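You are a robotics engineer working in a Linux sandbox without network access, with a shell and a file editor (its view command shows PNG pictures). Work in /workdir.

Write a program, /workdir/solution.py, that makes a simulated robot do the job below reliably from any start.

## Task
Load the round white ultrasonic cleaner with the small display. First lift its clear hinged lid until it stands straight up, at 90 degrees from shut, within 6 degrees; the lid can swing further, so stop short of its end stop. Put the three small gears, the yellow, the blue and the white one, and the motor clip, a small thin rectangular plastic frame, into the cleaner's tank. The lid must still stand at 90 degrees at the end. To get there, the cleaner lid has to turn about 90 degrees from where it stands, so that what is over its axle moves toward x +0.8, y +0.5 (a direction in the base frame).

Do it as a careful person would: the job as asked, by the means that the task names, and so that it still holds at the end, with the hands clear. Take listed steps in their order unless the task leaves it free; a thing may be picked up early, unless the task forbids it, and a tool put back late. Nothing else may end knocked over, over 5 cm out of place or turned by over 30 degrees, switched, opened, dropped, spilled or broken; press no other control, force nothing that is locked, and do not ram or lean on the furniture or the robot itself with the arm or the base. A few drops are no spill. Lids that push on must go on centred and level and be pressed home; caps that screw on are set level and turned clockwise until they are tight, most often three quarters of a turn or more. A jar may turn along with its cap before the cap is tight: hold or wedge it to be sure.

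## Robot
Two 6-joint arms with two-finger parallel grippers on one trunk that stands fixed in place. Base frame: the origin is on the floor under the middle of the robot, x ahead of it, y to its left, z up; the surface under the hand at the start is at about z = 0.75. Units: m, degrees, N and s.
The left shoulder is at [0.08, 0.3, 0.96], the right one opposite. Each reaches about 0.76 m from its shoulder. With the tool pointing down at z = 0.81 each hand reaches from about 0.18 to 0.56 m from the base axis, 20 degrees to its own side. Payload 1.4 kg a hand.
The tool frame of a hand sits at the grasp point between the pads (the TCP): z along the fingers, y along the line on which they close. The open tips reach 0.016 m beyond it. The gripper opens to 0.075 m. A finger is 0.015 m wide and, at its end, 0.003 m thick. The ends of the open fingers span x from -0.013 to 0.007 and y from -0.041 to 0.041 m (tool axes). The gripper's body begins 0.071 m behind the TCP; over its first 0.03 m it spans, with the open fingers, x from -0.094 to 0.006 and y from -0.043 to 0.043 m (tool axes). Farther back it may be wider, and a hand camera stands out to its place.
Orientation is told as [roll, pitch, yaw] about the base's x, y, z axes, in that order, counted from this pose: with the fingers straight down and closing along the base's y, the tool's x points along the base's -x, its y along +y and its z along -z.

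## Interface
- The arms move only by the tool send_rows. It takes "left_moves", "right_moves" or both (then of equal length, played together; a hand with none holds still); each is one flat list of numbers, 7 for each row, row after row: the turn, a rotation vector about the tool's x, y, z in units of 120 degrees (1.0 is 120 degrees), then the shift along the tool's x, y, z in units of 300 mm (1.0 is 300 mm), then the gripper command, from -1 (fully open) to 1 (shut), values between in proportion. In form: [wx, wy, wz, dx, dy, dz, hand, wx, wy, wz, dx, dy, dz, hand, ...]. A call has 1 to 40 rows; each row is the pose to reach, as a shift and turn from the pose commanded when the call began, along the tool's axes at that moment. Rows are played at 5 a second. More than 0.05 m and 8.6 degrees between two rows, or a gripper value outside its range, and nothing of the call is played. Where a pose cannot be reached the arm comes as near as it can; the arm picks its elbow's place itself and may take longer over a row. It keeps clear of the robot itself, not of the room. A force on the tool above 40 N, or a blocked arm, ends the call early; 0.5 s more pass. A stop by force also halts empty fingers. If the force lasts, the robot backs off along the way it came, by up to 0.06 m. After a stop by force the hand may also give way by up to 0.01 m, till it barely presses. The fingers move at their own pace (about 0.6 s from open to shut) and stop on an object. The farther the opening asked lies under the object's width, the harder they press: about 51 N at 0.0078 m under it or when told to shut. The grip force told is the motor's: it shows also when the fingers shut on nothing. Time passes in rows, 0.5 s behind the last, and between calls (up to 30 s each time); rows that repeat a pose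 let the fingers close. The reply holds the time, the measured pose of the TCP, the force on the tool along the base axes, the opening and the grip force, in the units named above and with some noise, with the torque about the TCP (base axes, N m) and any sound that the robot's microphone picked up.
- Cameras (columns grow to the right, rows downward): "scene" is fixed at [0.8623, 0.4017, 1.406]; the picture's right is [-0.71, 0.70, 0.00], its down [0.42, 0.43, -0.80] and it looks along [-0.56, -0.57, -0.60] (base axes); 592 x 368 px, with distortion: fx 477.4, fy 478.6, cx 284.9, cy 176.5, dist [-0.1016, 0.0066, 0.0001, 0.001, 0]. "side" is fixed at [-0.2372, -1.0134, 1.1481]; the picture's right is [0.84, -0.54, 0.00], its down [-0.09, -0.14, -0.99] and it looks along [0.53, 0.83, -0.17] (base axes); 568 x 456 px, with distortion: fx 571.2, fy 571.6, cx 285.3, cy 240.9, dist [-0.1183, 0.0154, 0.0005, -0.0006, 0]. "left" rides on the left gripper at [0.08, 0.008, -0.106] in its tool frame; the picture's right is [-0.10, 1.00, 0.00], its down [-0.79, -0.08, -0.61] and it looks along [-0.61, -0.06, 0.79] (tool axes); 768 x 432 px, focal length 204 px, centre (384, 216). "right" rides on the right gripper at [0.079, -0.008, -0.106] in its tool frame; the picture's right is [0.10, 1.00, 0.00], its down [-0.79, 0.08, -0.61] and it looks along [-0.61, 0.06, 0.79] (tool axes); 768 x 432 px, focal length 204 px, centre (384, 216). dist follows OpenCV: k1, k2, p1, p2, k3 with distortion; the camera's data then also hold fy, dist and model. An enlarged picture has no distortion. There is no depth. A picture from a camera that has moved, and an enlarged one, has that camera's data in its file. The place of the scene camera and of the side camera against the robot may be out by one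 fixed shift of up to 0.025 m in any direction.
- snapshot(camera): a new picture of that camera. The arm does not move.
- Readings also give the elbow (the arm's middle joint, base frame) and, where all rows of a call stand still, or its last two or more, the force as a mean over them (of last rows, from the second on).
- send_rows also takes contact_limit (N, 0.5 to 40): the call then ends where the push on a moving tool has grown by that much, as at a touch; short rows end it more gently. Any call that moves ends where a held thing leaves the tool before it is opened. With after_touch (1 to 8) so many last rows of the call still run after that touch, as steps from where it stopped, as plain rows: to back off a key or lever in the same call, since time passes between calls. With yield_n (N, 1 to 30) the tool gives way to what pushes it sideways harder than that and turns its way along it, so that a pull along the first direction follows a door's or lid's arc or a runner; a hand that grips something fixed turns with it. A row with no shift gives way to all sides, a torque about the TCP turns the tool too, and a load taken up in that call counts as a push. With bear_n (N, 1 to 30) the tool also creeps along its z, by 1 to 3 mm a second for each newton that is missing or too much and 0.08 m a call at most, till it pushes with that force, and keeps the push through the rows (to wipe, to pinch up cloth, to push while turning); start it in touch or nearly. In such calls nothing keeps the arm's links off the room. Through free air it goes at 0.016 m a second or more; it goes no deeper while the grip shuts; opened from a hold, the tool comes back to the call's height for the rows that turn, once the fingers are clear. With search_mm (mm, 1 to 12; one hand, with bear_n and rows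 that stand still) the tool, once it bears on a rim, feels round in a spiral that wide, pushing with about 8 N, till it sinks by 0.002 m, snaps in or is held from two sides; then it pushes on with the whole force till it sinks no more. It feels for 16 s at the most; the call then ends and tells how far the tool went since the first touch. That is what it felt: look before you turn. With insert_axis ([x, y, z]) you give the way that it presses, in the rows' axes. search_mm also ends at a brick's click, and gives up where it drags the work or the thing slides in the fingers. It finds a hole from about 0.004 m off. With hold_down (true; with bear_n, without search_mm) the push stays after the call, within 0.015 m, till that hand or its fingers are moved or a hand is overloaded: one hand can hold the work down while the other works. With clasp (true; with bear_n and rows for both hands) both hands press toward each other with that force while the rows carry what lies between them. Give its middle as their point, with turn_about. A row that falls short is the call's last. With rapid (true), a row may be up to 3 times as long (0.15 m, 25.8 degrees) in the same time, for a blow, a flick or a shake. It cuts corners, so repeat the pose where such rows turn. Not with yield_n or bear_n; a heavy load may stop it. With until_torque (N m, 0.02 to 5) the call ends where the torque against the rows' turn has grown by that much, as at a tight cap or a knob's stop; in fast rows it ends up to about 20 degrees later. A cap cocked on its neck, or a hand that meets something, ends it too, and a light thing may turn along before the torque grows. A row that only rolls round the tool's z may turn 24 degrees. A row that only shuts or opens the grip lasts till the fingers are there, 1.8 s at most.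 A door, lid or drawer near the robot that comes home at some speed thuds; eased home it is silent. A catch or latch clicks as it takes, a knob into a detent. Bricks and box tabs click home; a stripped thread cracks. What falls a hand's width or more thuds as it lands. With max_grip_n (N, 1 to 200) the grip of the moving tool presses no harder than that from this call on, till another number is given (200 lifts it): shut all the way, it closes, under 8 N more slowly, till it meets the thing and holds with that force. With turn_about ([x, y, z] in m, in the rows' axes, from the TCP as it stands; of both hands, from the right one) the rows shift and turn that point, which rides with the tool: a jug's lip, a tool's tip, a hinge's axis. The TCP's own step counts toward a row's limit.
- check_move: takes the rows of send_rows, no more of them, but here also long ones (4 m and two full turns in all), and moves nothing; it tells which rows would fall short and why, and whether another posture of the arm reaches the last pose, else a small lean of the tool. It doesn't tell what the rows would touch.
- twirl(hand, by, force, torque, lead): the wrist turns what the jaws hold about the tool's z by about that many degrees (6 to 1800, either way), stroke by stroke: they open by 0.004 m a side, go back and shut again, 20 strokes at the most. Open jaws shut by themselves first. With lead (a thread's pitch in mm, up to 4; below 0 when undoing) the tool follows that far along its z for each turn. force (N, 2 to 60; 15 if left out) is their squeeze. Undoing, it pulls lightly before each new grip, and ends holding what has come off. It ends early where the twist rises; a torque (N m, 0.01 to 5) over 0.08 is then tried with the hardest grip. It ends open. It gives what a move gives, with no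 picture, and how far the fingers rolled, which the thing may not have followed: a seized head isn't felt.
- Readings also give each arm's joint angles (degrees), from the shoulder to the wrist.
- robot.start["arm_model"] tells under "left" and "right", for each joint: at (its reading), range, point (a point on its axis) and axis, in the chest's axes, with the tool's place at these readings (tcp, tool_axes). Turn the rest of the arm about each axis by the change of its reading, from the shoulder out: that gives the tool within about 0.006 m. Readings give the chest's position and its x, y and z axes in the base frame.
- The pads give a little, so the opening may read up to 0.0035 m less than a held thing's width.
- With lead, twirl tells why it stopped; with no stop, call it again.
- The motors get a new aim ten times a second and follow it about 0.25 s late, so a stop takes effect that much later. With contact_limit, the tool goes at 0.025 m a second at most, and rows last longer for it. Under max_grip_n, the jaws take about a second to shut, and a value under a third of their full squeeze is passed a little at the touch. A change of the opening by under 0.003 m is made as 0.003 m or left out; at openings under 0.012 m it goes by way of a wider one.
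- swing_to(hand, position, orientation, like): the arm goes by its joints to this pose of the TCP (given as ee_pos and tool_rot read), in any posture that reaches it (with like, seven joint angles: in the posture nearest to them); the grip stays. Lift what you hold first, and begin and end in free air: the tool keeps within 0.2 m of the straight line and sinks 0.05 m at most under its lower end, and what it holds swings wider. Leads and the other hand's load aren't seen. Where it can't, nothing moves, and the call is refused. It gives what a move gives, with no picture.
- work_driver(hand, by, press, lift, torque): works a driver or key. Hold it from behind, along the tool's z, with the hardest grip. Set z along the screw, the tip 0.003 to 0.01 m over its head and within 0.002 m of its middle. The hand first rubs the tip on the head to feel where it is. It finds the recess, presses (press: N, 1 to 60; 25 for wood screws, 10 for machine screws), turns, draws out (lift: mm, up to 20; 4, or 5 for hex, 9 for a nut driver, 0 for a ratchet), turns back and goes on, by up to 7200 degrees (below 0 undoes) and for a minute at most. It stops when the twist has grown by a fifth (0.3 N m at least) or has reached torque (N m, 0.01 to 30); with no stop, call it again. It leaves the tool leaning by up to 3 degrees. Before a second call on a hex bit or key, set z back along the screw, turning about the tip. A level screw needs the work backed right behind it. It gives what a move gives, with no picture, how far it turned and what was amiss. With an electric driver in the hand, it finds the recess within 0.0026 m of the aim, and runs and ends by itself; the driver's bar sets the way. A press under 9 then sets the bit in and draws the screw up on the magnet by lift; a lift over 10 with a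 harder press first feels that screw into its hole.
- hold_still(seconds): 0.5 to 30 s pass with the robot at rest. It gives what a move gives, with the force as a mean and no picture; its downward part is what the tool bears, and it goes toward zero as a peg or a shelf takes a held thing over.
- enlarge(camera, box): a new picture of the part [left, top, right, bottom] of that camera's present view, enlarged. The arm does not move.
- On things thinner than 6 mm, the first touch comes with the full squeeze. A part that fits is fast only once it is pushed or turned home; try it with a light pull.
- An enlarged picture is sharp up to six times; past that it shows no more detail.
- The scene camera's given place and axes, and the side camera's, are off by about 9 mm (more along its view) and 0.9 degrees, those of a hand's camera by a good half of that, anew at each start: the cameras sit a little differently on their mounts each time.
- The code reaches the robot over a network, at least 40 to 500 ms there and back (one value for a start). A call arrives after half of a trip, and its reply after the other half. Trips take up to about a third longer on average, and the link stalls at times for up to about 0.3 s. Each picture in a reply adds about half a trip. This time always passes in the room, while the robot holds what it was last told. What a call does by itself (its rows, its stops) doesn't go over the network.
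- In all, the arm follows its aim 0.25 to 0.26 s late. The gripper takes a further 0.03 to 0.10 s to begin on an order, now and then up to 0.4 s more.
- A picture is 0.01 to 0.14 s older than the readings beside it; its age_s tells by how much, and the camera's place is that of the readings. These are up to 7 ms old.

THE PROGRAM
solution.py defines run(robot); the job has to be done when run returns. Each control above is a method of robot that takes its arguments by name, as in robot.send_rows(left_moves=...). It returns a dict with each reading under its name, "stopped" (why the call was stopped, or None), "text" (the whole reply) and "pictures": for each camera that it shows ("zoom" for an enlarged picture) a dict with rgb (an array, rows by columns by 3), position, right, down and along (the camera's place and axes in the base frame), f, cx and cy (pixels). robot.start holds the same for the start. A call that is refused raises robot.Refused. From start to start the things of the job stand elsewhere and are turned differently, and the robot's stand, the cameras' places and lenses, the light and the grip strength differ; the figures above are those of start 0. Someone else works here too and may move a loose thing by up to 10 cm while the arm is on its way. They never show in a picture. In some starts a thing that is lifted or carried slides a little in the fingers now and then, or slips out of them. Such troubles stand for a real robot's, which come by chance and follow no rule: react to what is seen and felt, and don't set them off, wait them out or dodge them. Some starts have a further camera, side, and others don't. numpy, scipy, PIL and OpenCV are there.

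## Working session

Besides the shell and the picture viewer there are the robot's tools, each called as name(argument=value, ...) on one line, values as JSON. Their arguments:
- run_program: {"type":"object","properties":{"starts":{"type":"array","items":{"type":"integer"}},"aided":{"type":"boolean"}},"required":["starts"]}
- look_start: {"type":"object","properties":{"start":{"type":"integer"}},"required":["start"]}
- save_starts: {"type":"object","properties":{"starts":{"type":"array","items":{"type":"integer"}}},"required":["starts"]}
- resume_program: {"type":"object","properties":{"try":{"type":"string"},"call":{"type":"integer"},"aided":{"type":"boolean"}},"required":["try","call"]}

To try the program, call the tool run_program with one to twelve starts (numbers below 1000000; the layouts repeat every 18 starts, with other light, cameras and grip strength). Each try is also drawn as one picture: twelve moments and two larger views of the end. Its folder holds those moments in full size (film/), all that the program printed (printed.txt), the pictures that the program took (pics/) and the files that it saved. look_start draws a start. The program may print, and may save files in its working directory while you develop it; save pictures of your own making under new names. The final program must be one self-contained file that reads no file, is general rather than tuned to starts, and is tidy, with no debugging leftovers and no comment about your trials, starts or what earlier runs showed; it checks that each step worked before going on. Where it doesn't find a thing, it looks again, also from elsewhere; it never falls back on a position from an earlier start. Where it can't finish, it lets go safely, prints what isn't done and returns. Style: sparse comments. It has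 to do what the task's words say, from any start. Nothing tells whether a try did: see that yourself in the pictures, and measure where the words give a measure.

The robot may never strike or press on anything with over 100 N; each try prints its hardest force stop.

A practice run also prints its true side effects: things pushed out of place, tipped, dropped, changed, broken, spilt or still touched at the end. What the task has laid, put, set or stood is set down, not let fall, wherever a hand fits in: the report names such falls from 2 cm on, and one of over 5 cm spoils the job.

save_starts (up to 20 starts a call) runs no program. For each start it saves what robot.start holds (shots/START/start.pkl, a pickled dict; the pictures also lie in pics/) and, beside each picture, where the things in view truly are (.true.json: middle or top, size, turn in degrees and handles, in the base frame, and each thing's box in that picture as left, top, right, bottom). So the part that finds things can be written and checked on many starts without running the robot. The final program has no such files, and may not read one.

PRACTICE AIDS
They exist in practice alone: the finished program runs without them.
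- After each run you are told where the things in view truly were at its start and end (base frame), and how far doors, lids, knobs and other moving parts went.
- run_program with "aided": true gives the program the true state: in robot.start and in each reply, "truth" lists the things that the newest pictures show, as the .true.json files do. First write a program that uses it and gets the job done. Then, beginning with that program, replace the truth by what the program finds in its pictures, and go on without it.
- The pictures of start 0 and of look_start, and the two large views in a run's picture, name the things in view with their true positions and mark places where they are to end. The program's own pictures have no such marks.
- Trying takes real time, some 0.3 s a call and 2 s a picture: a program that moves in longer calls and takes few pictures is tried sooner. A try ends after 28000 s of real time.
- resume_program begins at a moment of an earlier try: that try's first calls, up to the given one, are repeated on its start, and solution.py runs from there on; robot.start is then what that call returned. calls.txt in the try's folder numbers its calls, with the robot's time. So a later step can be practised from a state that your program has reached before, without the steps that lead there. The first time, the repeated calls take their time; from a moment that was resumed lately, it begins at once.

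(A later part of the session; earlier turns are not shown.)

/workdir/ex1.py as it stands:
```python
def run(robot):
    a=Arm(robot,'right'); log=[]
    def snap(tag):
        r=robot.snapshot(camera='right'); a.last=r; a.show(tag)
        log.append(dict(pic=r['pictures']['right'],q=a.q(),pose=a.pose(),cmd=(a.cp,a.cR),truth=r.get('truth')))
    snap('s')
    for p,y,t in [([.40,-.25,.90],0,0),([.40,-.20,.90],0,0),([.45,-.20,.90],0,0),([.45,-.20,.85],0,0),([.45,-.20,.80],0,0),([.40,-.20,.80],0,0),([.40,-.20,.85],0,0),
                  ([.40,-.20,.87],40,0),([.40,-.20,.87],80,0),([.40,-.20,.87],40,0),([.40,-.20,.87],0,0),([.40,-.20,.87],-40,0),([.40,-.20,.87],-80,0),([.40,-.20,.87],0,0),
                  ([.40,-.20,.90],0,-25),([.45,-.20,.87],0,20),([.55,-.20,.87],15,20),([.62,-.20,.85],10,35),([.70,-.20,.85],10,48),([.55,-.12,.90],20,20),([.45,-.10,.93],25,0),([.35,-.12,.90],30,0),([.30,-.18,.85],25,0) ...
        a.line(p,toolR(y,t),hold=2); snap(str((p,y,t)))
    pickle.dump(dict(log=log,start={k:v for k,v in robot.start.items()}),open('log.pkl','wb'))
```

run_program(starts=[0,18,3], aided=true)

```text
start 0: the program crashed; ended at 1 s after 1 calls; force stops 0; side effects: none; picture: runs/003_start0/film.png
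truly, at the start (base frame, m): cleaner lid middle [0.499, 0.027, 0.845], turned to -0.0 degrees (shut 0.0, open 105.0); spur gear middle [0.462, -0.197, 0.753], turned -39.0 degrees; ultrasonic cleaner middle [0.486, 0.019, 0.796], turned -57.0 degrees; spur gear middle [0.513, -0.211, 0.753], turned 167.0 degrees; spur gear middle [0.603, -0.221, 0.753], turned 25.0 degrees; motor clip middle [0.301, -0.156, 0.753], turned -137.0 degrees; sponge middle [0.407, -0.315, 0.762]; running chassis front left wheel middle [0.515, -0.327, 0.79], turned to 0.0 degrees (shut 0.0, open 360.0); running chassis middle [0.562, -0.357, 0.791], turned 25.0 degrees; running chassis front right wheel middle [0.569, -0.302, 0.79], turned to 0.0 degrees (shut 0.0, open 360.0); running chassis drive gear middle [0.573, -0.377, 0.791], turned to 0.0 degrees (shut 0.0, open 360.0); pit stand middle [0.562, -0.357, 0.765], turned 25.0 degrees; running chassis rear left wheel middle [0.555, -0.412, 0.79], turned to 0.0 degrees (shut 0.0, open 360.0); running chassis rear right wheel middle [0.609, -0.387, 0.79], turned to 0.0 degrees (shut 0.0, open 360.0); cleaner start button middle [0.444, -0.037, 0.784], slid to -0.0 (shut 0.0, open 0.002); ultrasonic cleaner cord middle [0.566, 0.089, 0.777]
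truly, at the end (base frame, m): cleaner lid middle [0.499, 0.027, 0.845], turned to -0.0 degrees (shut 0.0, open 105.0); spur gear middle [0.462, -0.197, 0.753], turned -39.0 degrees; ultrasonic cleaner middle [0.486, 0.019, 0.796], turned -57.0 degrees; spur gear middle [0.513, -0.211, 0.753], turned 167.0 degrees; spur gear middle [0.603, -0.221, 0.753], turned 25.0 degrees; motor clip middle [0.301, -0.156, 0.753], turned -137.0 degrees; sponge middle [0.407, -0.315, 0.762]; running chassis front left wheel middle [0.515, -0.327, 0.79], turned to 0.0 degrees (shut 0.0, open 360.0); running chassis middle [0.562, -0.357, 0.791], turned 25.0 degrees; running chassis front right wheel middle [0.569, -0.302, 0.79], turned to 0.0 degrees (shut 0.0, open 360.0); running chassis drive gear middle [0.573, -0.377, 0.791], turned to 0.0 degrees (shut 0.0, open 360.0); pit stand middle [0.562, -0.357, 0.765], turned 25.0 degrees; running chassis rear left wheel middle [0.555, -0.412, 0.79], turned to 0.0 degrees (shut 0.0, open 360.0); running chassis rear right wheel middle [0.609, -0.387, 0.79], turned to 0.0 degrees (shut 0.0, open 360.0); cleaner start button middle [0.444, -0.037, 0.784], slid to -0.0 (shut 0.0, open 0.002); ultrasonic cleaner cord middle [0.566, 0.089, 0.777]
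truly, parts that move: cleaner lid turns from 0 (shut) to 105 (open) degrees: -0 at the start, -0 to -0 on the way, -0 at the end; running chassis front left wheel turns from 0 (shut) to 360 (open) degrees: 0 at the start, 0 to 0 on the way, 0 at the end; running chassis front right wheel turns from 0 (shut) to 360 (open) degrees: 0 at the start, 0 to 0 on the way, 0 at the end; running chassis drive gear turns from 0 (shut) to 360 (open) degrees: 0 at the start, 0 to 0 on the way, 0 at the end; running chassis rear left wheel turns from 0 (shut) to 360 (open) degrees: 0 at the start, 0 to 0 on the way, 0 at the end; running chassis rear right wheel turns from 0 (shut) to 360 (open) degrees: 0 at the start, 0 to 0 on the way, 0 at the end; cleaner start button slides from 0 (shut) to 2 (open) mm: -0 at the start, -0 to -0 on the way, -0 at the end
Traceback (most recent call last):
  File "solution.py", line 63, in run
    snap('s')
    ~~~~^^^^^
  File "solution.py", line 61, in snap
    r=robot.snapshot(camera='right'); a.last=r; a.show(tag)
                                                ~~~~~~^^^^^
  File "solution.py", line 56, in show
    p,R=s.pose();l=s.last;h=s.side
        ~~~~~~^^
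  File "solution.py", line 39, in pose
    def pose(s): return np.array(s.last[s.side+'_ee_pos']),rpy2R(s.last[s.side+'_tool_rot'])
                                 ~~~~~~^^^^^^^^^^^^^^^^^^
KeyError: 'right_ee_pos'

start 18: the program crashed; ended at 0 s after 1 calls; force stops 0; side effects: none; picture: runs/003_start18/film.png
truly, at the start (base frame, m): cleaner lid middle [0.499, 0.027, 0.845], turned to -0.0 degrees (shut 0.0, open 105.0); spur gear middle [0.462, -0.197, 0.753], turned -39.0 degrees; ultrasonic cleaner middle [0.486, 0.019, 0.796], turned -57.0 degrees; spur gear middle [0.513, -0.211, 0.753], turned 167.0 degrees; spur gear middle [0.603, -0.221, 0.753], turned 25.0 degrees; motor clip middle [0.301, -0.156, 0.753], turned -137.0 degrees; sponge middle [0.407, -0.315, 0.762]; running chassis front left wheel middle [0.515, -0.327, 0.79], turned to 0.0 degrees (shut 0.0, open 360.0); car power switch middle [0.538, -0.35, 0.8], slid to 0.0 (shut 0.0, open 0.008); running chassis middle [0.562, -0.357, 0.791], turned 25.0 degrees; running chassis front right wheel middle [0.569, -0.302, 0.79], turned to 0.0 degrees (shut 0.0, open 360.0); running chassis pinion gear middle [0.565, -0.39, 0.79], turned to 0.0 degrees (shut 0.0, open 360.0); running chassis drive gear middle [0.573, -0.377, 0.791], turned to 0.0 degrees (shut 0.0, open 360.0); pit stand middle [0.562, -0.357, 0.765], turned 25.0 degrees; running chassis rear left wheel middle [0.555, -0.412, 0.79], turned to 0.0 degrees (shut 0.0, open 360.0); running chassis rear right wheel middle [0.609, -0.387, 0.79], turned to 0.0 degrees (shut 0.0, open 360.0)
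truly, at the end (base frame, m): cleaner lid middle [0.499, 0.027, 0.845], turned to -0.0 degrees (shut 0.0, open 105.0); spur gear middle [0.462, -0.197, 0.753], turned -39.0 degrees; ultrasonic cleaner middle [0.486, 0.019, 0.796], turned -57.0 degrees; spur gear middle [0.513, -0.211, 0.753], turned 167.0 degrees; spur gear middle [0.603, -0.221, 0.753], turned 25.0 degrees; motor clip middle [0.301, -0.156, 0.753], turned -137.0 degrees; sponge middle [0.407, -0.315, 0.762]; running chassis front left wheel middle [0.515, -0.327, 0.79], turned to 0.0 degrees (shut 0.0, open 360.0); car power switch middle [0.538, -0.35, 0.8], slid to 0.0 (shut 0.0, open 0.008); running chassis middle [0.562, -0.357, 0.791], turned 25.0 degrees; running chassis front right wheel middle [0.569, -0.302, 0.79], turned to 0.0 degrees (shut 0.0, open 360.0); running chassis pinion gear middle [0.565, -0.39, 0.79], turned to 0.0 degrees (shut 0.0, open 360.0); running chassis drive gear middle [0.573, -0.377, 0.791], turned to 0.0 degrees (shut 0.0, open 360.0); pit stand middle [0.562, -0.357, 0.765], turned 25.0 degrees; running chassis rear left wheel middle [0.555, -0.412, 0.79], turned to 0.0 degrees (shut 0.0, open 360.0); running chassis rear right wheel middle [0.609, -0.387, 0.79], turned to 0.0 degrees (shut 0.0, open 360.0)
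truly, parts that move: cleaner lid turns from 0 (shut) to 105 (open) degrees: -0 at the start, -0 to -0 on the way, -0 at the end; running chassis front left wheel turns from 0 (shut) to 360 (open) degrees: 0 at the start, 0 to 0 on the way, 0 at the end; car power switch slides from 0 (shut) to 8 (open) mm: 0 at the start, 0 to 0 on the way, 0 at the end; running chassis front right wheel turns from 0 (shut) to 360 (open) degrees: 0 at the start, 0 to 0 on the way, 0 at the end; running chassis pinion gear turns from 0 (shut) to 360 (open) degrees: 0 at the start, 0 to 0 on the way, 0 at the end; running chassis drive gear turns from 0 (shut) to 360 (open) degrees: 0 at the start, 0 to 0 on the way, 0 at the end; running chassis rear left wheel turns from 0 (shut) to 360 (open) degrees: 0 at the start, 0 to 0 on the way, 0 at the end; running chassis rear right wheel turns from 0 (shut) to 360 (open) degrees: 0 at the start, 0 to 0 on the way, 0 at the end
Traceback (most recent call last):
  File "solution.py", line 63, in run
    snap('s')
    ~~~~^^^^^
  File "solution.py", line 61, in snap
    r=robot.snapshot(camera='right'); a.last=r; a.show(tag)
                                                ~~~~~~^^^^^
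  File "solution.py", line 56, in show
    p,R=s.pose();l=s.last;h=s.side
        ~~~~~~^^
  File "solution.py", line 39, in pose
    def pose(s): return np.array(s.last[s.side+'_ee_pos']),rpy2R(s.last[s.side+'_tool_rot'])
                                 ~~~~~~^^^^^^^^^^^^^^^^^^
KeyError: 'right_ee_pos'

start 3: the program crashed; ended at 0 s after 1 calls; force stops 0; side effects: none; picture: runs/003_start3/film.png
truly, at the start (base frame, m): cleaner lid middle [0.434, 0.023, 0.842], turned to -0.0 degrees (shut 0.0, open 105.0); spur gear middle [0.518, -0.144, 0.753], turned 162.0 degrees; ultrasonic cleaner middle [0.419, 0.013, 0.794], turned -57.0 degrees; spur gear middle [0.387, -0.168, 0.753], turned 176.0 degrees; spur gear middle [0.588, -0.27, 0.753], turned -27.0 degrees; motor clip middle [0.24, -0.205, 0.753], turned -30.0 degrees; running chassis front left wheel middle [0.445, -0.327, 0.79], turned to 0.0 degrees (shut 0.0, open 360.0); car power switch middle [0.467, -0.35, 0.8], slid to 0.0 (shut 0.0, open 0.008); sponge middle [0.336, -0.315, 0.762]; running chassis front right wheel middle [0.499, -0.302, 0.79], turned to 0.0 degrees (shut 0.0, open 360.0); running chassis middle [0.491, -0.357, 0.791], turned 25.0 degrees; running chassis drive gear middle [0.502, -0.377, 0.791], turned to 0.0 degrees (shut 0.0, open 360.0); pit stand middle [0.491, -0.357, 0.765], turned 25.0 degrees; running chassis rear left wheel middle [0.484, -0.412, 0.79], turned to 0.0 degrees (shut 0.0, open 360.0); running chassis rear right wheel middle [0.538, -0.387, 0.79], turned to 0.0 degrees (shut 0.0, open 360.0); ultrasonic cleaner plug middle [0.548, 0.124, 0.793], turned -45.0 degrees
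truly, at the end (base frame, m): cleaner lid middle [0.434, 0.023, 0.842], turned to -0.0 degrees (shut 0.0, open 105.0); spur gear middle [0.518, -0.144, 0.753], turned 162.0 degrees; ultrasonic cleaner middle [0.419, 0.013, 0.794], turned -57.0 degrees; spur gear middle [0.387, -0.168, 0.753], turned 176.0 degrees; spur gear middle [0.588, -0.27, 0.753], turned -27.0 degrees; motor clip middle [0.24, -0.205, 0.753], turned -30.0 degrees; running chassis front left wheel middle [0.445, -0.327, 0.79], turned to 0.0 degrees (shut 0.0, open 360.0); car power switch middle [0.467, -0.35, 0.8], slid to 0.0 (shut 0.0, open 0.008); sponge middle [0.336, -0.315, 0.762]; running chassis front right wheel middle [0.499, -0.302, 0.79], turned to 0.0 degrees (shut 0.0, open 360.0); running chassis middle [0.491, -0.357, 0.791], turned 25.0 degrees; running chassis drive gear middle [0.502, -0.377, 0.791], turned to 0.0 degrees (shut 0.0, open 360.0); pit stand middle [0.491, -0.357, 0.765], turned 25.0 degrees; running chassis rear left wheel middle [0.484, -0.412, 0.79], turned to 0.0 degrees (shut 0.0, open 360.0); running chassis rear right wheel middle [0.538, -0.387, 0.79], turned to 0.0 degrees (shut 0.0, open 360.0); ultrasonic cleaner plug middle [0.548, 0.124, 0.793], turned -45.0 degrees
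truly, parts that move: cleaner lid turns from 0 (shut) to 105 (open) degrees: -0 at the start, -0 to -0 on the way, -0 at the end; running chassis front left wheel turns from 0 (shut) to 360 (open) degrees: 0 at the start, 0 to 0 on the way, 0 at the end; car power switch slides from 0 (shut) to 8 (open) mm: 0 at the start, 0 to 0 on the way, 0 at the end; running chassis front right wheel turns from 0 (shut) to 360 (open) degrees: 0 at the start, 0 to 0 on the way, 0 at the end; running chassis drive gear turns from 0 (shut) to 360 (open) degrees: 0 at the start, 0 to 0 on the way, 0 at the end; running chassis rear left wheel turns from 0 (shut) to 360 (open) degrees: 0 at the start, 0 to 0 on the way, 0 at the end; running chassis rear right wheel turns from 0 (shut) to 360 (open) degrees: 0 at the start, 0 to 0 on the way, 0 at the end
Traceback (most recent call last):
  File "solution.py", line 63, in run
    snap('s')
    ~~~~^^^^^
  File "solution.py", line 61, in snap
    r=robot.snapshot(camera='right'); a.last=r; a.show(tag)
                                                ~~~~~~^^^^^
  File "solution.py", line 56, in show
    p,R=s.pose();l=s.last;h=s.side
        ~~~~~~^^
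  File "solution.py", line 39, in pose
    def pose(s): return np.array(s.last[s.side+'_ee_pos']),rpy2R(s.last[s.side+'_tool_rot'])
                                 ~~~~~~^^^^^^^^^^^^^^^^^^
KeyError: 'right_ee_pos'
```

```bash
cd /workdir; ls runs runs/*start18; cut -c1-220 runs/*start18/printed.txt
```

```text
runs:
002_start0
003_start0
003_start18
003_start3

runs/003_start18:
calls.txt
film
film.png
pics
printed.txt
solution.py
Traceback (most recent call last):
  File "solution.py", line 63, in run
    snap('s')
    ~~~~^^^^^
  File "solution.py", line 61, in snap
    r=robot.snapshot(camera='right'); a.last=r; a.show(tag)
                                                ~~~~~~^^^^^
  File "solution.py", line 56, in show
    p,R=s.pose();l=s.last;h=s.side
        ~~~~~~^^
  File "solution.py", line 39, in pose
    def pose(s): return np.array(s.last[s.side+'_ee_pos']),rpy2R(s.last[s.side+'_tool_rot'])
                                 ~~~~~~^^^^^^^^^^^^^^^^^^
KeyError: 'right_ee_pos'
```

```bash
cd /workdir; sed -i 's/; a.last=r; a.show(tag)/; a.show(tag)/' ex1.py; cat base.py ex1.py > solution.py
```

```text
(no output)
```

run_program(starts=[0,18], aided=true)

```text
start 0: the program ran to its end; ended at 68 s after 51 calls; force stops 0; side effects: none; picture: runs/004_start0/film.png
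truly, at the start (base frame, m): cleaner lid middle [0.499, 0.027, 0.845], turned to -0.0 degrees (shut 0.0, open 105.0); spur gear middle [0.462, -0.197, 0.753], turned -39.0 degrees; ultrasonic cleaner middle [0.486, 0.019, 0.796], turned -57.0 degrees; spur gear middle [0.513, -0.211, 0.753], turned 167.0 degrees; spur gear middle [0.603, -0.221, 0.753], turned 25.0 degrees; motor clip middle [0.301, -0.156, 0.753], turned -137.0 degrees; sponge middle [0.407, -0.315, 0.762]; running chassis front left wheel middle [0.515, -0.327, 0.79], turned to 0.0 degrees (shut 0.0, open 360.0); running chassis middle [0.562, -0.357, 0.791], turned 25.0 degrees; running chassis front right wheel middle [0.569, -0.302, 0.79], turned to 0.0 degrees (shut 0.0, open 360.0); running chassis drive gear middle [0.573, -0.377, 0.791], turned to 0.0 degrees (shut 0.0, open 360.0); pit stand middle [0.562, -0.357, 0.765], turned 25.0 degrees; running chassis rear left wheel middle [0.555, -0.412, 0.79], turned to 0.0 degrees (shut 0.0, open 360.0); running chassis rear right wheel middle [0.609, -0.387, 0.79], turned to 0.0 degrees (shut 0.0, open 360.0); cleaner start button middle [0.444, -0.037, 0.784], slid to -0.0 (shut 0.0, open 0.002); ultrasonic cleaner cord middle [0.566, 0.089, 0.777]
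truly, at the end (base frame, m): cleaner lid middle [0.499, 0.027, 0.845], turned to -0.0 degrees (shut 0.0, open 105.0); spur gear middle [0.462, -0.197, 0.753], turned -39.0 degrees; ultrasonic cleaner middle [0.486, 0.019, 0.796], turned -57.0 degrees; spur gear middle [0.513, -0.211, 0.753], turned 167.0 degrees; spur gear middle [0.603, -0.221, 0.753], turned 25.0 degrees; motor clip middle [0.301, -0.156, 0.753], turned -137.0 degrees; sponge middle [0.407, -0.315, 0.762]; running chassis front left wheel middle [0.515, -0.327, 0.79], turned to 0.0 degrees (shut 0.0, open 360.0); running chassis middle [0.562, -0.357, 0.791], turned 25.0 degrees; running chassis front right wheel middle [0.569, -0.302, 0.79], turned to 0.0 degrees (shut 0.0, open 360.0); pit stand middle [0.562, -0.357, 0.765], turned 25.0 degrees; running chassis drive gear middle [0.573, -0.377, 0.791], turned to 0.0 degrees (shut 0.0, open 360.0); running chassis rear left wheel middle [0.555, -0.412, 0.79], turned to 0.0 degrees (shut 0.0, open 360.0); running chassis rear right wheel middle [0.609, -0.387, 0.79], turned to 0.0 degrees (shut 0.0, open 360.0); cleaner start button middle [0.444, -0.037, 0.784], slid to -0.0 (shut 0.0, open 0.002); ultrasonic cleaner cord middle [0.566, 0.089, 0.777]
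truly, parts that move: cleaner lid turns from 0 (shut) to 105 (open) degrees: -0 at the start, -0 to -0 on the way, -0 at the end; running chassis front left wheel turns from 0 (shut) to 360 (open) degrees: 0 at the start, 0 to 0 on the way, 0 at the end; running chassis front right wheel turns from 0 (shut) to 360 (open) degrees: 0 at the start, 0 to 0 on the way, 0 at the end; running chassis drive gear turns from 0 (shut) to 360 (open) degrees: 0 at the start, 0 to 0 on the way, 0 at the end; running chassis rear left wheel turns from 0 (shut) to 360 (open) degrees: 0 at the start, 0 to 0 on the way, 0 at the end; running chassis rear right wheel turns from 0 (shut) to 360 (open) degrees: 0 at the start, 0 to 0 on the way, 0 at the end; cleaner start button slides from 0 (shut) to 2 (open) mm: -0 at the start, -0 to -0 on the way, -0 at the end; scale tare button slides from 0 (shut) to 2 (open) mm: -0 at the start, -0 to -0 on the way, -0 at the end
 -0.2, 0.87], -40, 0) t 30.6 p [ 0.3989 -0.1989  0.8671] err [-1.1  1.1 -2.9] rerr [-0.2  0.6  0.5] F [4.2, 1.4, -0.4] w 0.0749 q [11.2, 28.3, 0.0, 95.2, 57.1, 90.1, 50.6]
([0.4, -0.2, 0.87], -80, 0) t 33.8 p [ 0.3993 -0.1992  0.8679] err [-0.7  0.8 -2.1] rerr [-0.1  0.4  0.5] F [3.5, 1.3, 0.0] w 0.0749 q [9.4, 22.3, 0.0, 103.9, 54.2, 90.0, 89.0]
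([0.4, -0.2, 0.87], 0, 0) t 38.3 p [ 0.3994 -0.201   0.872 ] err [-0.6 -1.   2. ] rerr [ 0.1 -0.5 -0.5] F [-4.0, -1.5, -0.7] w 0.0749 q [14.4, 30.2, 0.0, 90.9, 58.4, 90.1, 14.9]
([0.4, -0.2, 0.9], 0, -25) t 40.6 p [ 0.3988 -0.1992  0.8935] err [-1.2  0.8 -6.5] rerr [-0.3 -6.7  0.4] F [-4.5, -0.1, -0.4] w 0.0749 q [13.3, 48.1, 0.0, 62.1, 87.6, 86.2, 12.3]
([0.45, -0.2, 0.87], 0, 20) t 44.0 p [ 0.4524 -0.201   0.8628] err [ 2.4 -1.  -7.2] rerr [ 0.2 -5.5 -0.2] F [4.4, -0.3, 0.1] w 0.0749 q [15.3, 21.1, 0.0, 107.9, 26.4, 96.4, 14.1]
([0.55, -0.2, 0.87], 15, 20) t 46.5 p [ 0.5494 -0.1992  0.8799] err [-0.6  0.8  9.9] rerr [-0.  -6.9 -0.2] F [-6.4, -0.6, 0.3] w 0.0749 q [12.0, 38.5, 0.0, 77.3, 37.6, 90.3, -3.2]
([0.62, -0.2, 0.85], 10, 35) t 48.9 p [ 0.6209 -0.1976  0.8695] err [ 0.9  2.4 19.5] rerr [ 0.1 -6.2  0.4] F [-7.2, -0.8, 0.4] w 0.0749 q [10.6, 43.9, 0.0, 76.2, 18.8, 90.9, -0.4]
([0.7, -0.2, 0.85], 10, 48) t 51.2 p [ 0.6997 -0.1998  0.8782] err [-0.3  0.2 28.2] rerr [ 0.  -6.  -0.4] F [-7.4, -0.7, -0.2] w 0.0749 q [9.0, 54.1, 0.0, 63.2, 8.7, 90.1, -1.1]
([0.55, -0.12, 0.9], 20, 20) t 54.2 p [ 0.5461 -0.1216  0.8975] err [-3.9 -1.6 -2.5] rerr [-0.3 -5.   0.3] F [0.0, -0.2, -1.7] w 0.0749 q [20.8, 44.7, 0.0, 62.1, 48.6, 92.1, -0.2]
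([0.45, -0.1, 0.93], 25, 0) t 56.7 p [ 0.4457 -0.1026  0.9252] err [-4.3 -2.6 -4.8] rerr [ 0.1 -6.1 -0.1] F [-3.3, -1.6, -1.5] w 0.0749 q [27.9, 43.7, 0.0, 56.1, 74.8, 92.8, 2.8]
([0.35, -0.12, 0.9], 30, 0) t 59.3 p [ 0.3494 -0.1191  0.8841] err [ -0.6   0.9 -15.9] rerr [ 0.  -5.6 -0.1] F [4.2, 2.8, 0.3] w 0.0749 q [33.1, 23.3, 0.0, 97.9, 54.1, 93.1, 3.1]
([0.3, -0.18, 0.85], 25, 0) t 61.8 p [ 0.3038 -0.1793  0.8292] err [  3.8   0.7 -20.8] rerr [-0.2 -5.9  0.1] F [3.1, 2.3, -0.3] w 0.0749 q [27.7, 14.6, 0.0, 123.6, 36.7, 93.0, 2.5]
([0.3, -0.18, 0.8], 25, 0) t 64.0 p [ 0.3103 -0.1792  0.7849] err [ 10.3   0.8 -15.1] rerr [ 0.1 -6.8  0. ] F [-0.6, -0.5, 3.0] w 0.0749 q [27.2, 21.5, 0.0, 126.9, 25.5, 93.0, 2.0]
([0.4, -0.3, 0.885], 0, 0) t 66.9 p [ 0.3982 -0.3007  0.8792] err [-1.8 -0.7 -5.8] rerr [-0.5 -6.4  0.1] F [-4.0, 0.4, -0.3] w 0.0749 q [0.1, 21.5, 0.0, 101.4, 50.7, 90.5, 0.0]

start 18: the program ran to its end; ended at 58 s after 51 calls; force stops 0; side effects: none; picture: runs/004_start18/film.png
truly, at the start (base frame, m): cleaner lid middle [0.499, 0.027, 0.845], turned to -0.0 degrees (shut 0.0, open 105.0); spur gear middle [0.462, -0.197, 0.753], turned -39.0 degrees; ultrasonic cleaner middle [0.486, 0.019, 0.796], turned -57.0 degrees; spur gear middle [0.513, -0.211, 0.753], turned 167.0 degrees; spur gear middle [0.603, -0.221, 0.753], turned 25.0 degrees; motor clip middle [0.301, -0.156, 0.753], turned -137.0 degrees; sponge middle [0.407, -0.315, 0.762]; running chassis front left wheel middle [0.515, -0.327, 0.79], turned to 0.0 degrees (shut 0.0, open 360.0); car power switch middle [0.538, -0.35, 0.8], slid to 0.0 (shut 0.0, open 0.008); running chassis middle [0.562, -0.357, 0.791], turned 25.0 degrees; running chassis front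 right wheel middle [0.569, -0.302, 0.79], turned to 0.0 degrees (shut 0.0, open 360.0); running chassis pinion gear middle [0.565, -0.39, 0.79], turned to 0.0 degrees (shut 0.0, open 360.0); running chassis drive gear middle [0.573, -0.377, 0.791], turned to 0.0 degrees (shut 0.0, open 360.0); pit stand middle [0.562, -0.357, 0.765], turned 25.0 degrees; running chassis rear left wheel middle [0.555, -0.412, 0.79], turned to 0.0 degrees (shut 0.0, open 360.0); running chassis rear right wheel middle [0.609, -0.387, 0.79], turned to 0.0 degrees (shut 0.0, open 360.0)
truly, at the end (base frame, m): cleaner lid middle [0.499, 0.027, 0.845], turned to -0.0 degrees (shut 0.0, open 105.0); spur gear middle [0.462, -0.197, 0.753], turned -39.0 degrees; ultrasonic cleaner middle [0.486, 0.019, 0.796], turned -57.0 degrees; spur gear middle [0.513, -0.211, 0.753], turned 167.0 degrees; spur gear middle [0.603, -0.221, 0.753], turned 25.0 degrees; motor clip middle [0.301, -0.156, 0.753], turned -137.0 degrees; sponge middle [0.407, -0.315, 0.762]; running chassis front left wheel middle [0.515, -0.327, 0.79], turned to 0.0 degrees (shut 0.0, open 360.0); car power switch middle [0.538, -0.35, 0.8], slid to 0.0 (shut 0.0, open 0.008); running chassis middle [0.562, -0.357, 0.791], turned 25.0 degrees; running chassis front right wheel middle [0.569, -0.302, 0.79], turned to 0.0 degrees (shut 0.0, open 360.0); running chassis pinion gear middle [0.565, -0.39, 0.79], turned to 0.0 degrees (shut 0.0, open 360.0); pit stand middle [0.562, -0.357, 0.765], turned 25.0 degrees; running chassis drive gear middle [0.573, -0.377, 0.791], turned to 0.0 degrees (shut 0.0, open 360.0); running chassis rear left wheel middle [0.555, -0.412, 0.79], turned to 0.0 degrees (shut 0.0, open 360.0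); running chassis rear right wheel middle [0.609, -0.387, 0.79], turned to 0.0 degrees (shut 0.0, open 360.0)
truly, parts that move: cleaner lid turns from 0 (shut) to 105 (open) degrees: -0 at the start, -0 to -0 on the way, -0 at the end; running chassis front left wheel turns from 0 (shut) to 360 (open) degrees: 0 at the start, 0 to 0 on the way, 0 at the end; car power switch slides from 0 (shut) to 8 (open) mm: 0 at the start, 0 to 0 on the way, 0 at the end; running chassis front right wheel turns from 0 (shut) to 360 (open) degrees: 0 at the start, 0 to 0 on the way, 0 at the end; running chassis pinion gear turns from 0 (shut) to 360 (open) degrees: 0 at the start, 0 to 0 on the way, 0 at the end; running chassis drive gear turns from 0 (shut) to 360 (open) degrees: 0 at the start, 0 to 0 on the way, 0 at the end; running chassis rear left wheel turns from 0 (shut) to 360 (open) degrees: 0 at the start, 0 to 0 on the way, 0 at the end; running chassis rear right wheel turns from 0 (shut) to 360 (open) degrees: 0 at the start, 0 to 0 on the way, 0 at the end
[0.4, -0.2, 0.87], -40, 0) t 26.4 p [ 0.3995 -0.1993  0.8672] err [-0.5  0.7 -2.8] rerr [-0.1  0.7  0.4] F [3.6, 0.9, 0.0] w 0.0749 q [11.0, 28.4, 0.0, 95.0, 57.2, 89.9, 50.6]
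([0.4, -0.2, 0.87], -80, 0) t 29.1 p [ 0.3997 -0.1985  0.8676] err [-0.3  1.5 -2.4] rerr [-0.1  0.4  0.4] F [3.7, 1.7, -1.0] w 0.0749 q [9.5, 22.4, 0.0, 103.7, 54.2, 90.0, 89.1]
([0.4, -0.2, 0.87], 0, 0) t 33.2 p [ 0.3996 -0.2016  0.8716] err [-0.4 -1.6  1.6] rerr [ 0.2 -0.5 -0.6] F [-4.2, -1.6, -0.5] w 0.0749 q [14.3, 30.3, 0.0, 90.9, 58.3, 90.0, 14.9]
([0.4, -0.2, 0.9], 0, -25) t 35.2 p [ 0.398  -0.1998  0.8937] err [-2.   0.2 -6.3] rerr [-0.4 -6.8  0.3] F [-5.6, -1.0, -1.2] w 0.0749 q [13.3, 47.8, 0.0, 62.5, 87.5, 86.4, 12.4]
([0.45, -0.2, 0.87], 0, 20) t 38.2 p [ 0.4507 -0.2003  0.8641] err [ 0.7 -0.3 -5.9] rerr [ 0.4 -5.4 -0.2] F [3.3, 1.0, 0.0] w 0.0749 q [15.4, 20.6, 0.0, 108.2, 26.5, 96.3, 14.3]
([0.55, -0.2, 0.87], 15, 20) t 40.4 p [ 0.5499 -0.1995  0.881 ] err [-0.1  0.5 11. ] rerr [-0.3 -6.7 -0.3] F [-7.0, -1.0, -0.8] w 0.0749 q [12.1, 38.8, 0.0, 76.5, 38.3, 90.6, -3.2]
([0.62, -0.2, 0.85], 10, 35) t 42.3 p [ 0.6195 -0.1979  0.8685] err [-0.5  2.1 18.5] rerr [ 0.1 -6.   0.7] F [-4.5, 0.2, -0.1] w 0.0749 q [10.6, 43.8, 0.0, 76.5, 18.8, 90.7, -0.7]
([0.7, -0.2, 0.85], 10, 48) t 44.3 p [ 0.7017 -0.1988  0.8798] err [ 1.7  1.2 29.8] rerr [ 0.2 -6.6 -0.1] F [5.8, 1.9, 0.5] w 0.0749 q [9.0, 54.2, 0.0, 63.2, 8.1, 89.9, -1.2]
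([0.55, -0.12, 0.9], 20, 20) t 46.8 p [ 0.5464 -0.1204  0.8988] err [-3.6 -0.4 -1.2] rerr [-0.2 -5.3  0.2] F [2.8, 2.1, -1.2] w 0.0749 q [21.0, 44.6, 0.0, 62.0, 48.5, 92.2, 0.0]
([0.45, -0.1, 0.93], 25, 0) t 49.0 p [ 0.4449 -0.1008  0.9237] err [-5.1 -0.8 -6.3] rerr [-0.1 -6.   0.3] F [1.9, 0.2, -0.5] w 0.0749 q [28.2, 43.9, 0.0, 56.0, 74.8, 92.9, 2.8]
([0.35, -0.12, 0.9], 30, 0) t 51.1 p [ 0.3489 -0.1204  0.8836] err [ -1.1  -0.4 -16.4] rerr [-0.  -5.6  0.1] F [4.4, 3.1, 0.4] w 0.0749 q [33.0, 23.2, 0.0, 98.1, 54.0, 93.0, 2.8]
([0.3, -0.18, 0.85], 25, 0) t 53.2 p [ 0.3034 -0.18    0.8295] err [  3.4   0.  -20.5] rerr [-0.3 -6.   0.1] F [2.6, 1.9, -0.7] w 0.0749 q [27.7, 14.4, 0.0, 123.9, 36.5, 93.0, 2.4]
([0.3, -0.18, 0.8], 25, 0) t 55.0 p [ 0.3122 -0.1787  0.7843] err [ 12.2   1.3 -15.7] rerr [ 0.2 -7.  -0.1] F [-0.9, -0.2, 1.0] w 0.0749 q [27.1, 21.8, 0.0, 126.7, 25.3, 93.0, 2.0]
([0.4, -0.3, 0.885], 0, 0) t 57.6 p [ 0.3988 -0.3017  0.8782] err [-1.2 -1.7 -6.8] rerr [-0.3 -6.3  0.1] F [-6.6, 0.0, -0.2] w 0.0749 q [-0.1, 21.8, 0.0, 101.2, 50.6, 90.3, -0.2]
```

```bash
cd /workdir; ls runs runs/004_start18
```

```text
runs:
002_start0
003_start0
003_start18
003_start3
004_start0
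004_start18

runs/004_start18:
calls.txt
film
film.png
log.pkl
pics
printed.txt
solution.py
```

```bash
cd /workdir; cat > an1.py <<'E'
from base import *
import sys
d=pickle.load(open(sys.argv[1]+'/log.pkl','rb'));log=d['log']
def camR(p): 
    u,_,v=np.linalg.svd(np.c_[p['right'],p['down'],p['along']]);return u@v
def K(p): return np.array([[p['f'],0,p['cx']-.5],[0,p.get('fy',p['f']),p['cy']-.5],[0,0,1]])
def Hw(p,R=None,c=None,z=0.75):
    R=camR(p) if R is None else R; c=p['position'] if c is None else c
    return K(p)@R.T@np.c_[[1,0,0],[0,1,0],np.array([0,0,z])-c]
res=0.001
G=np.array([[0,-res,0.8],[-res,0,0.15],[0,0,1]])
ims=[]
for l in log:
    p=l['pic'];H=Hw(p)@G
    ims.append(cv2.warpPerspective(p['rgb'],H,(650,700),flags=cv2.INTER_LINEAR|cv2.WARP_INVERSE_MAP))
sel=[0,2,5,8,12,17,20,22]
cv2.imwrite('v/m.png',cv2.resize(np.vstack([np.hstack([ims[i] for i in sel[:4]]),np.hstack([ims[i] for i in sel[4:]])]),None,fx=.7,fy=.7,interpolation=cv2.INTER_AREA)[...,::-1])
E
python3 an1.py runs/004_start0
```

```text
(no output)
```

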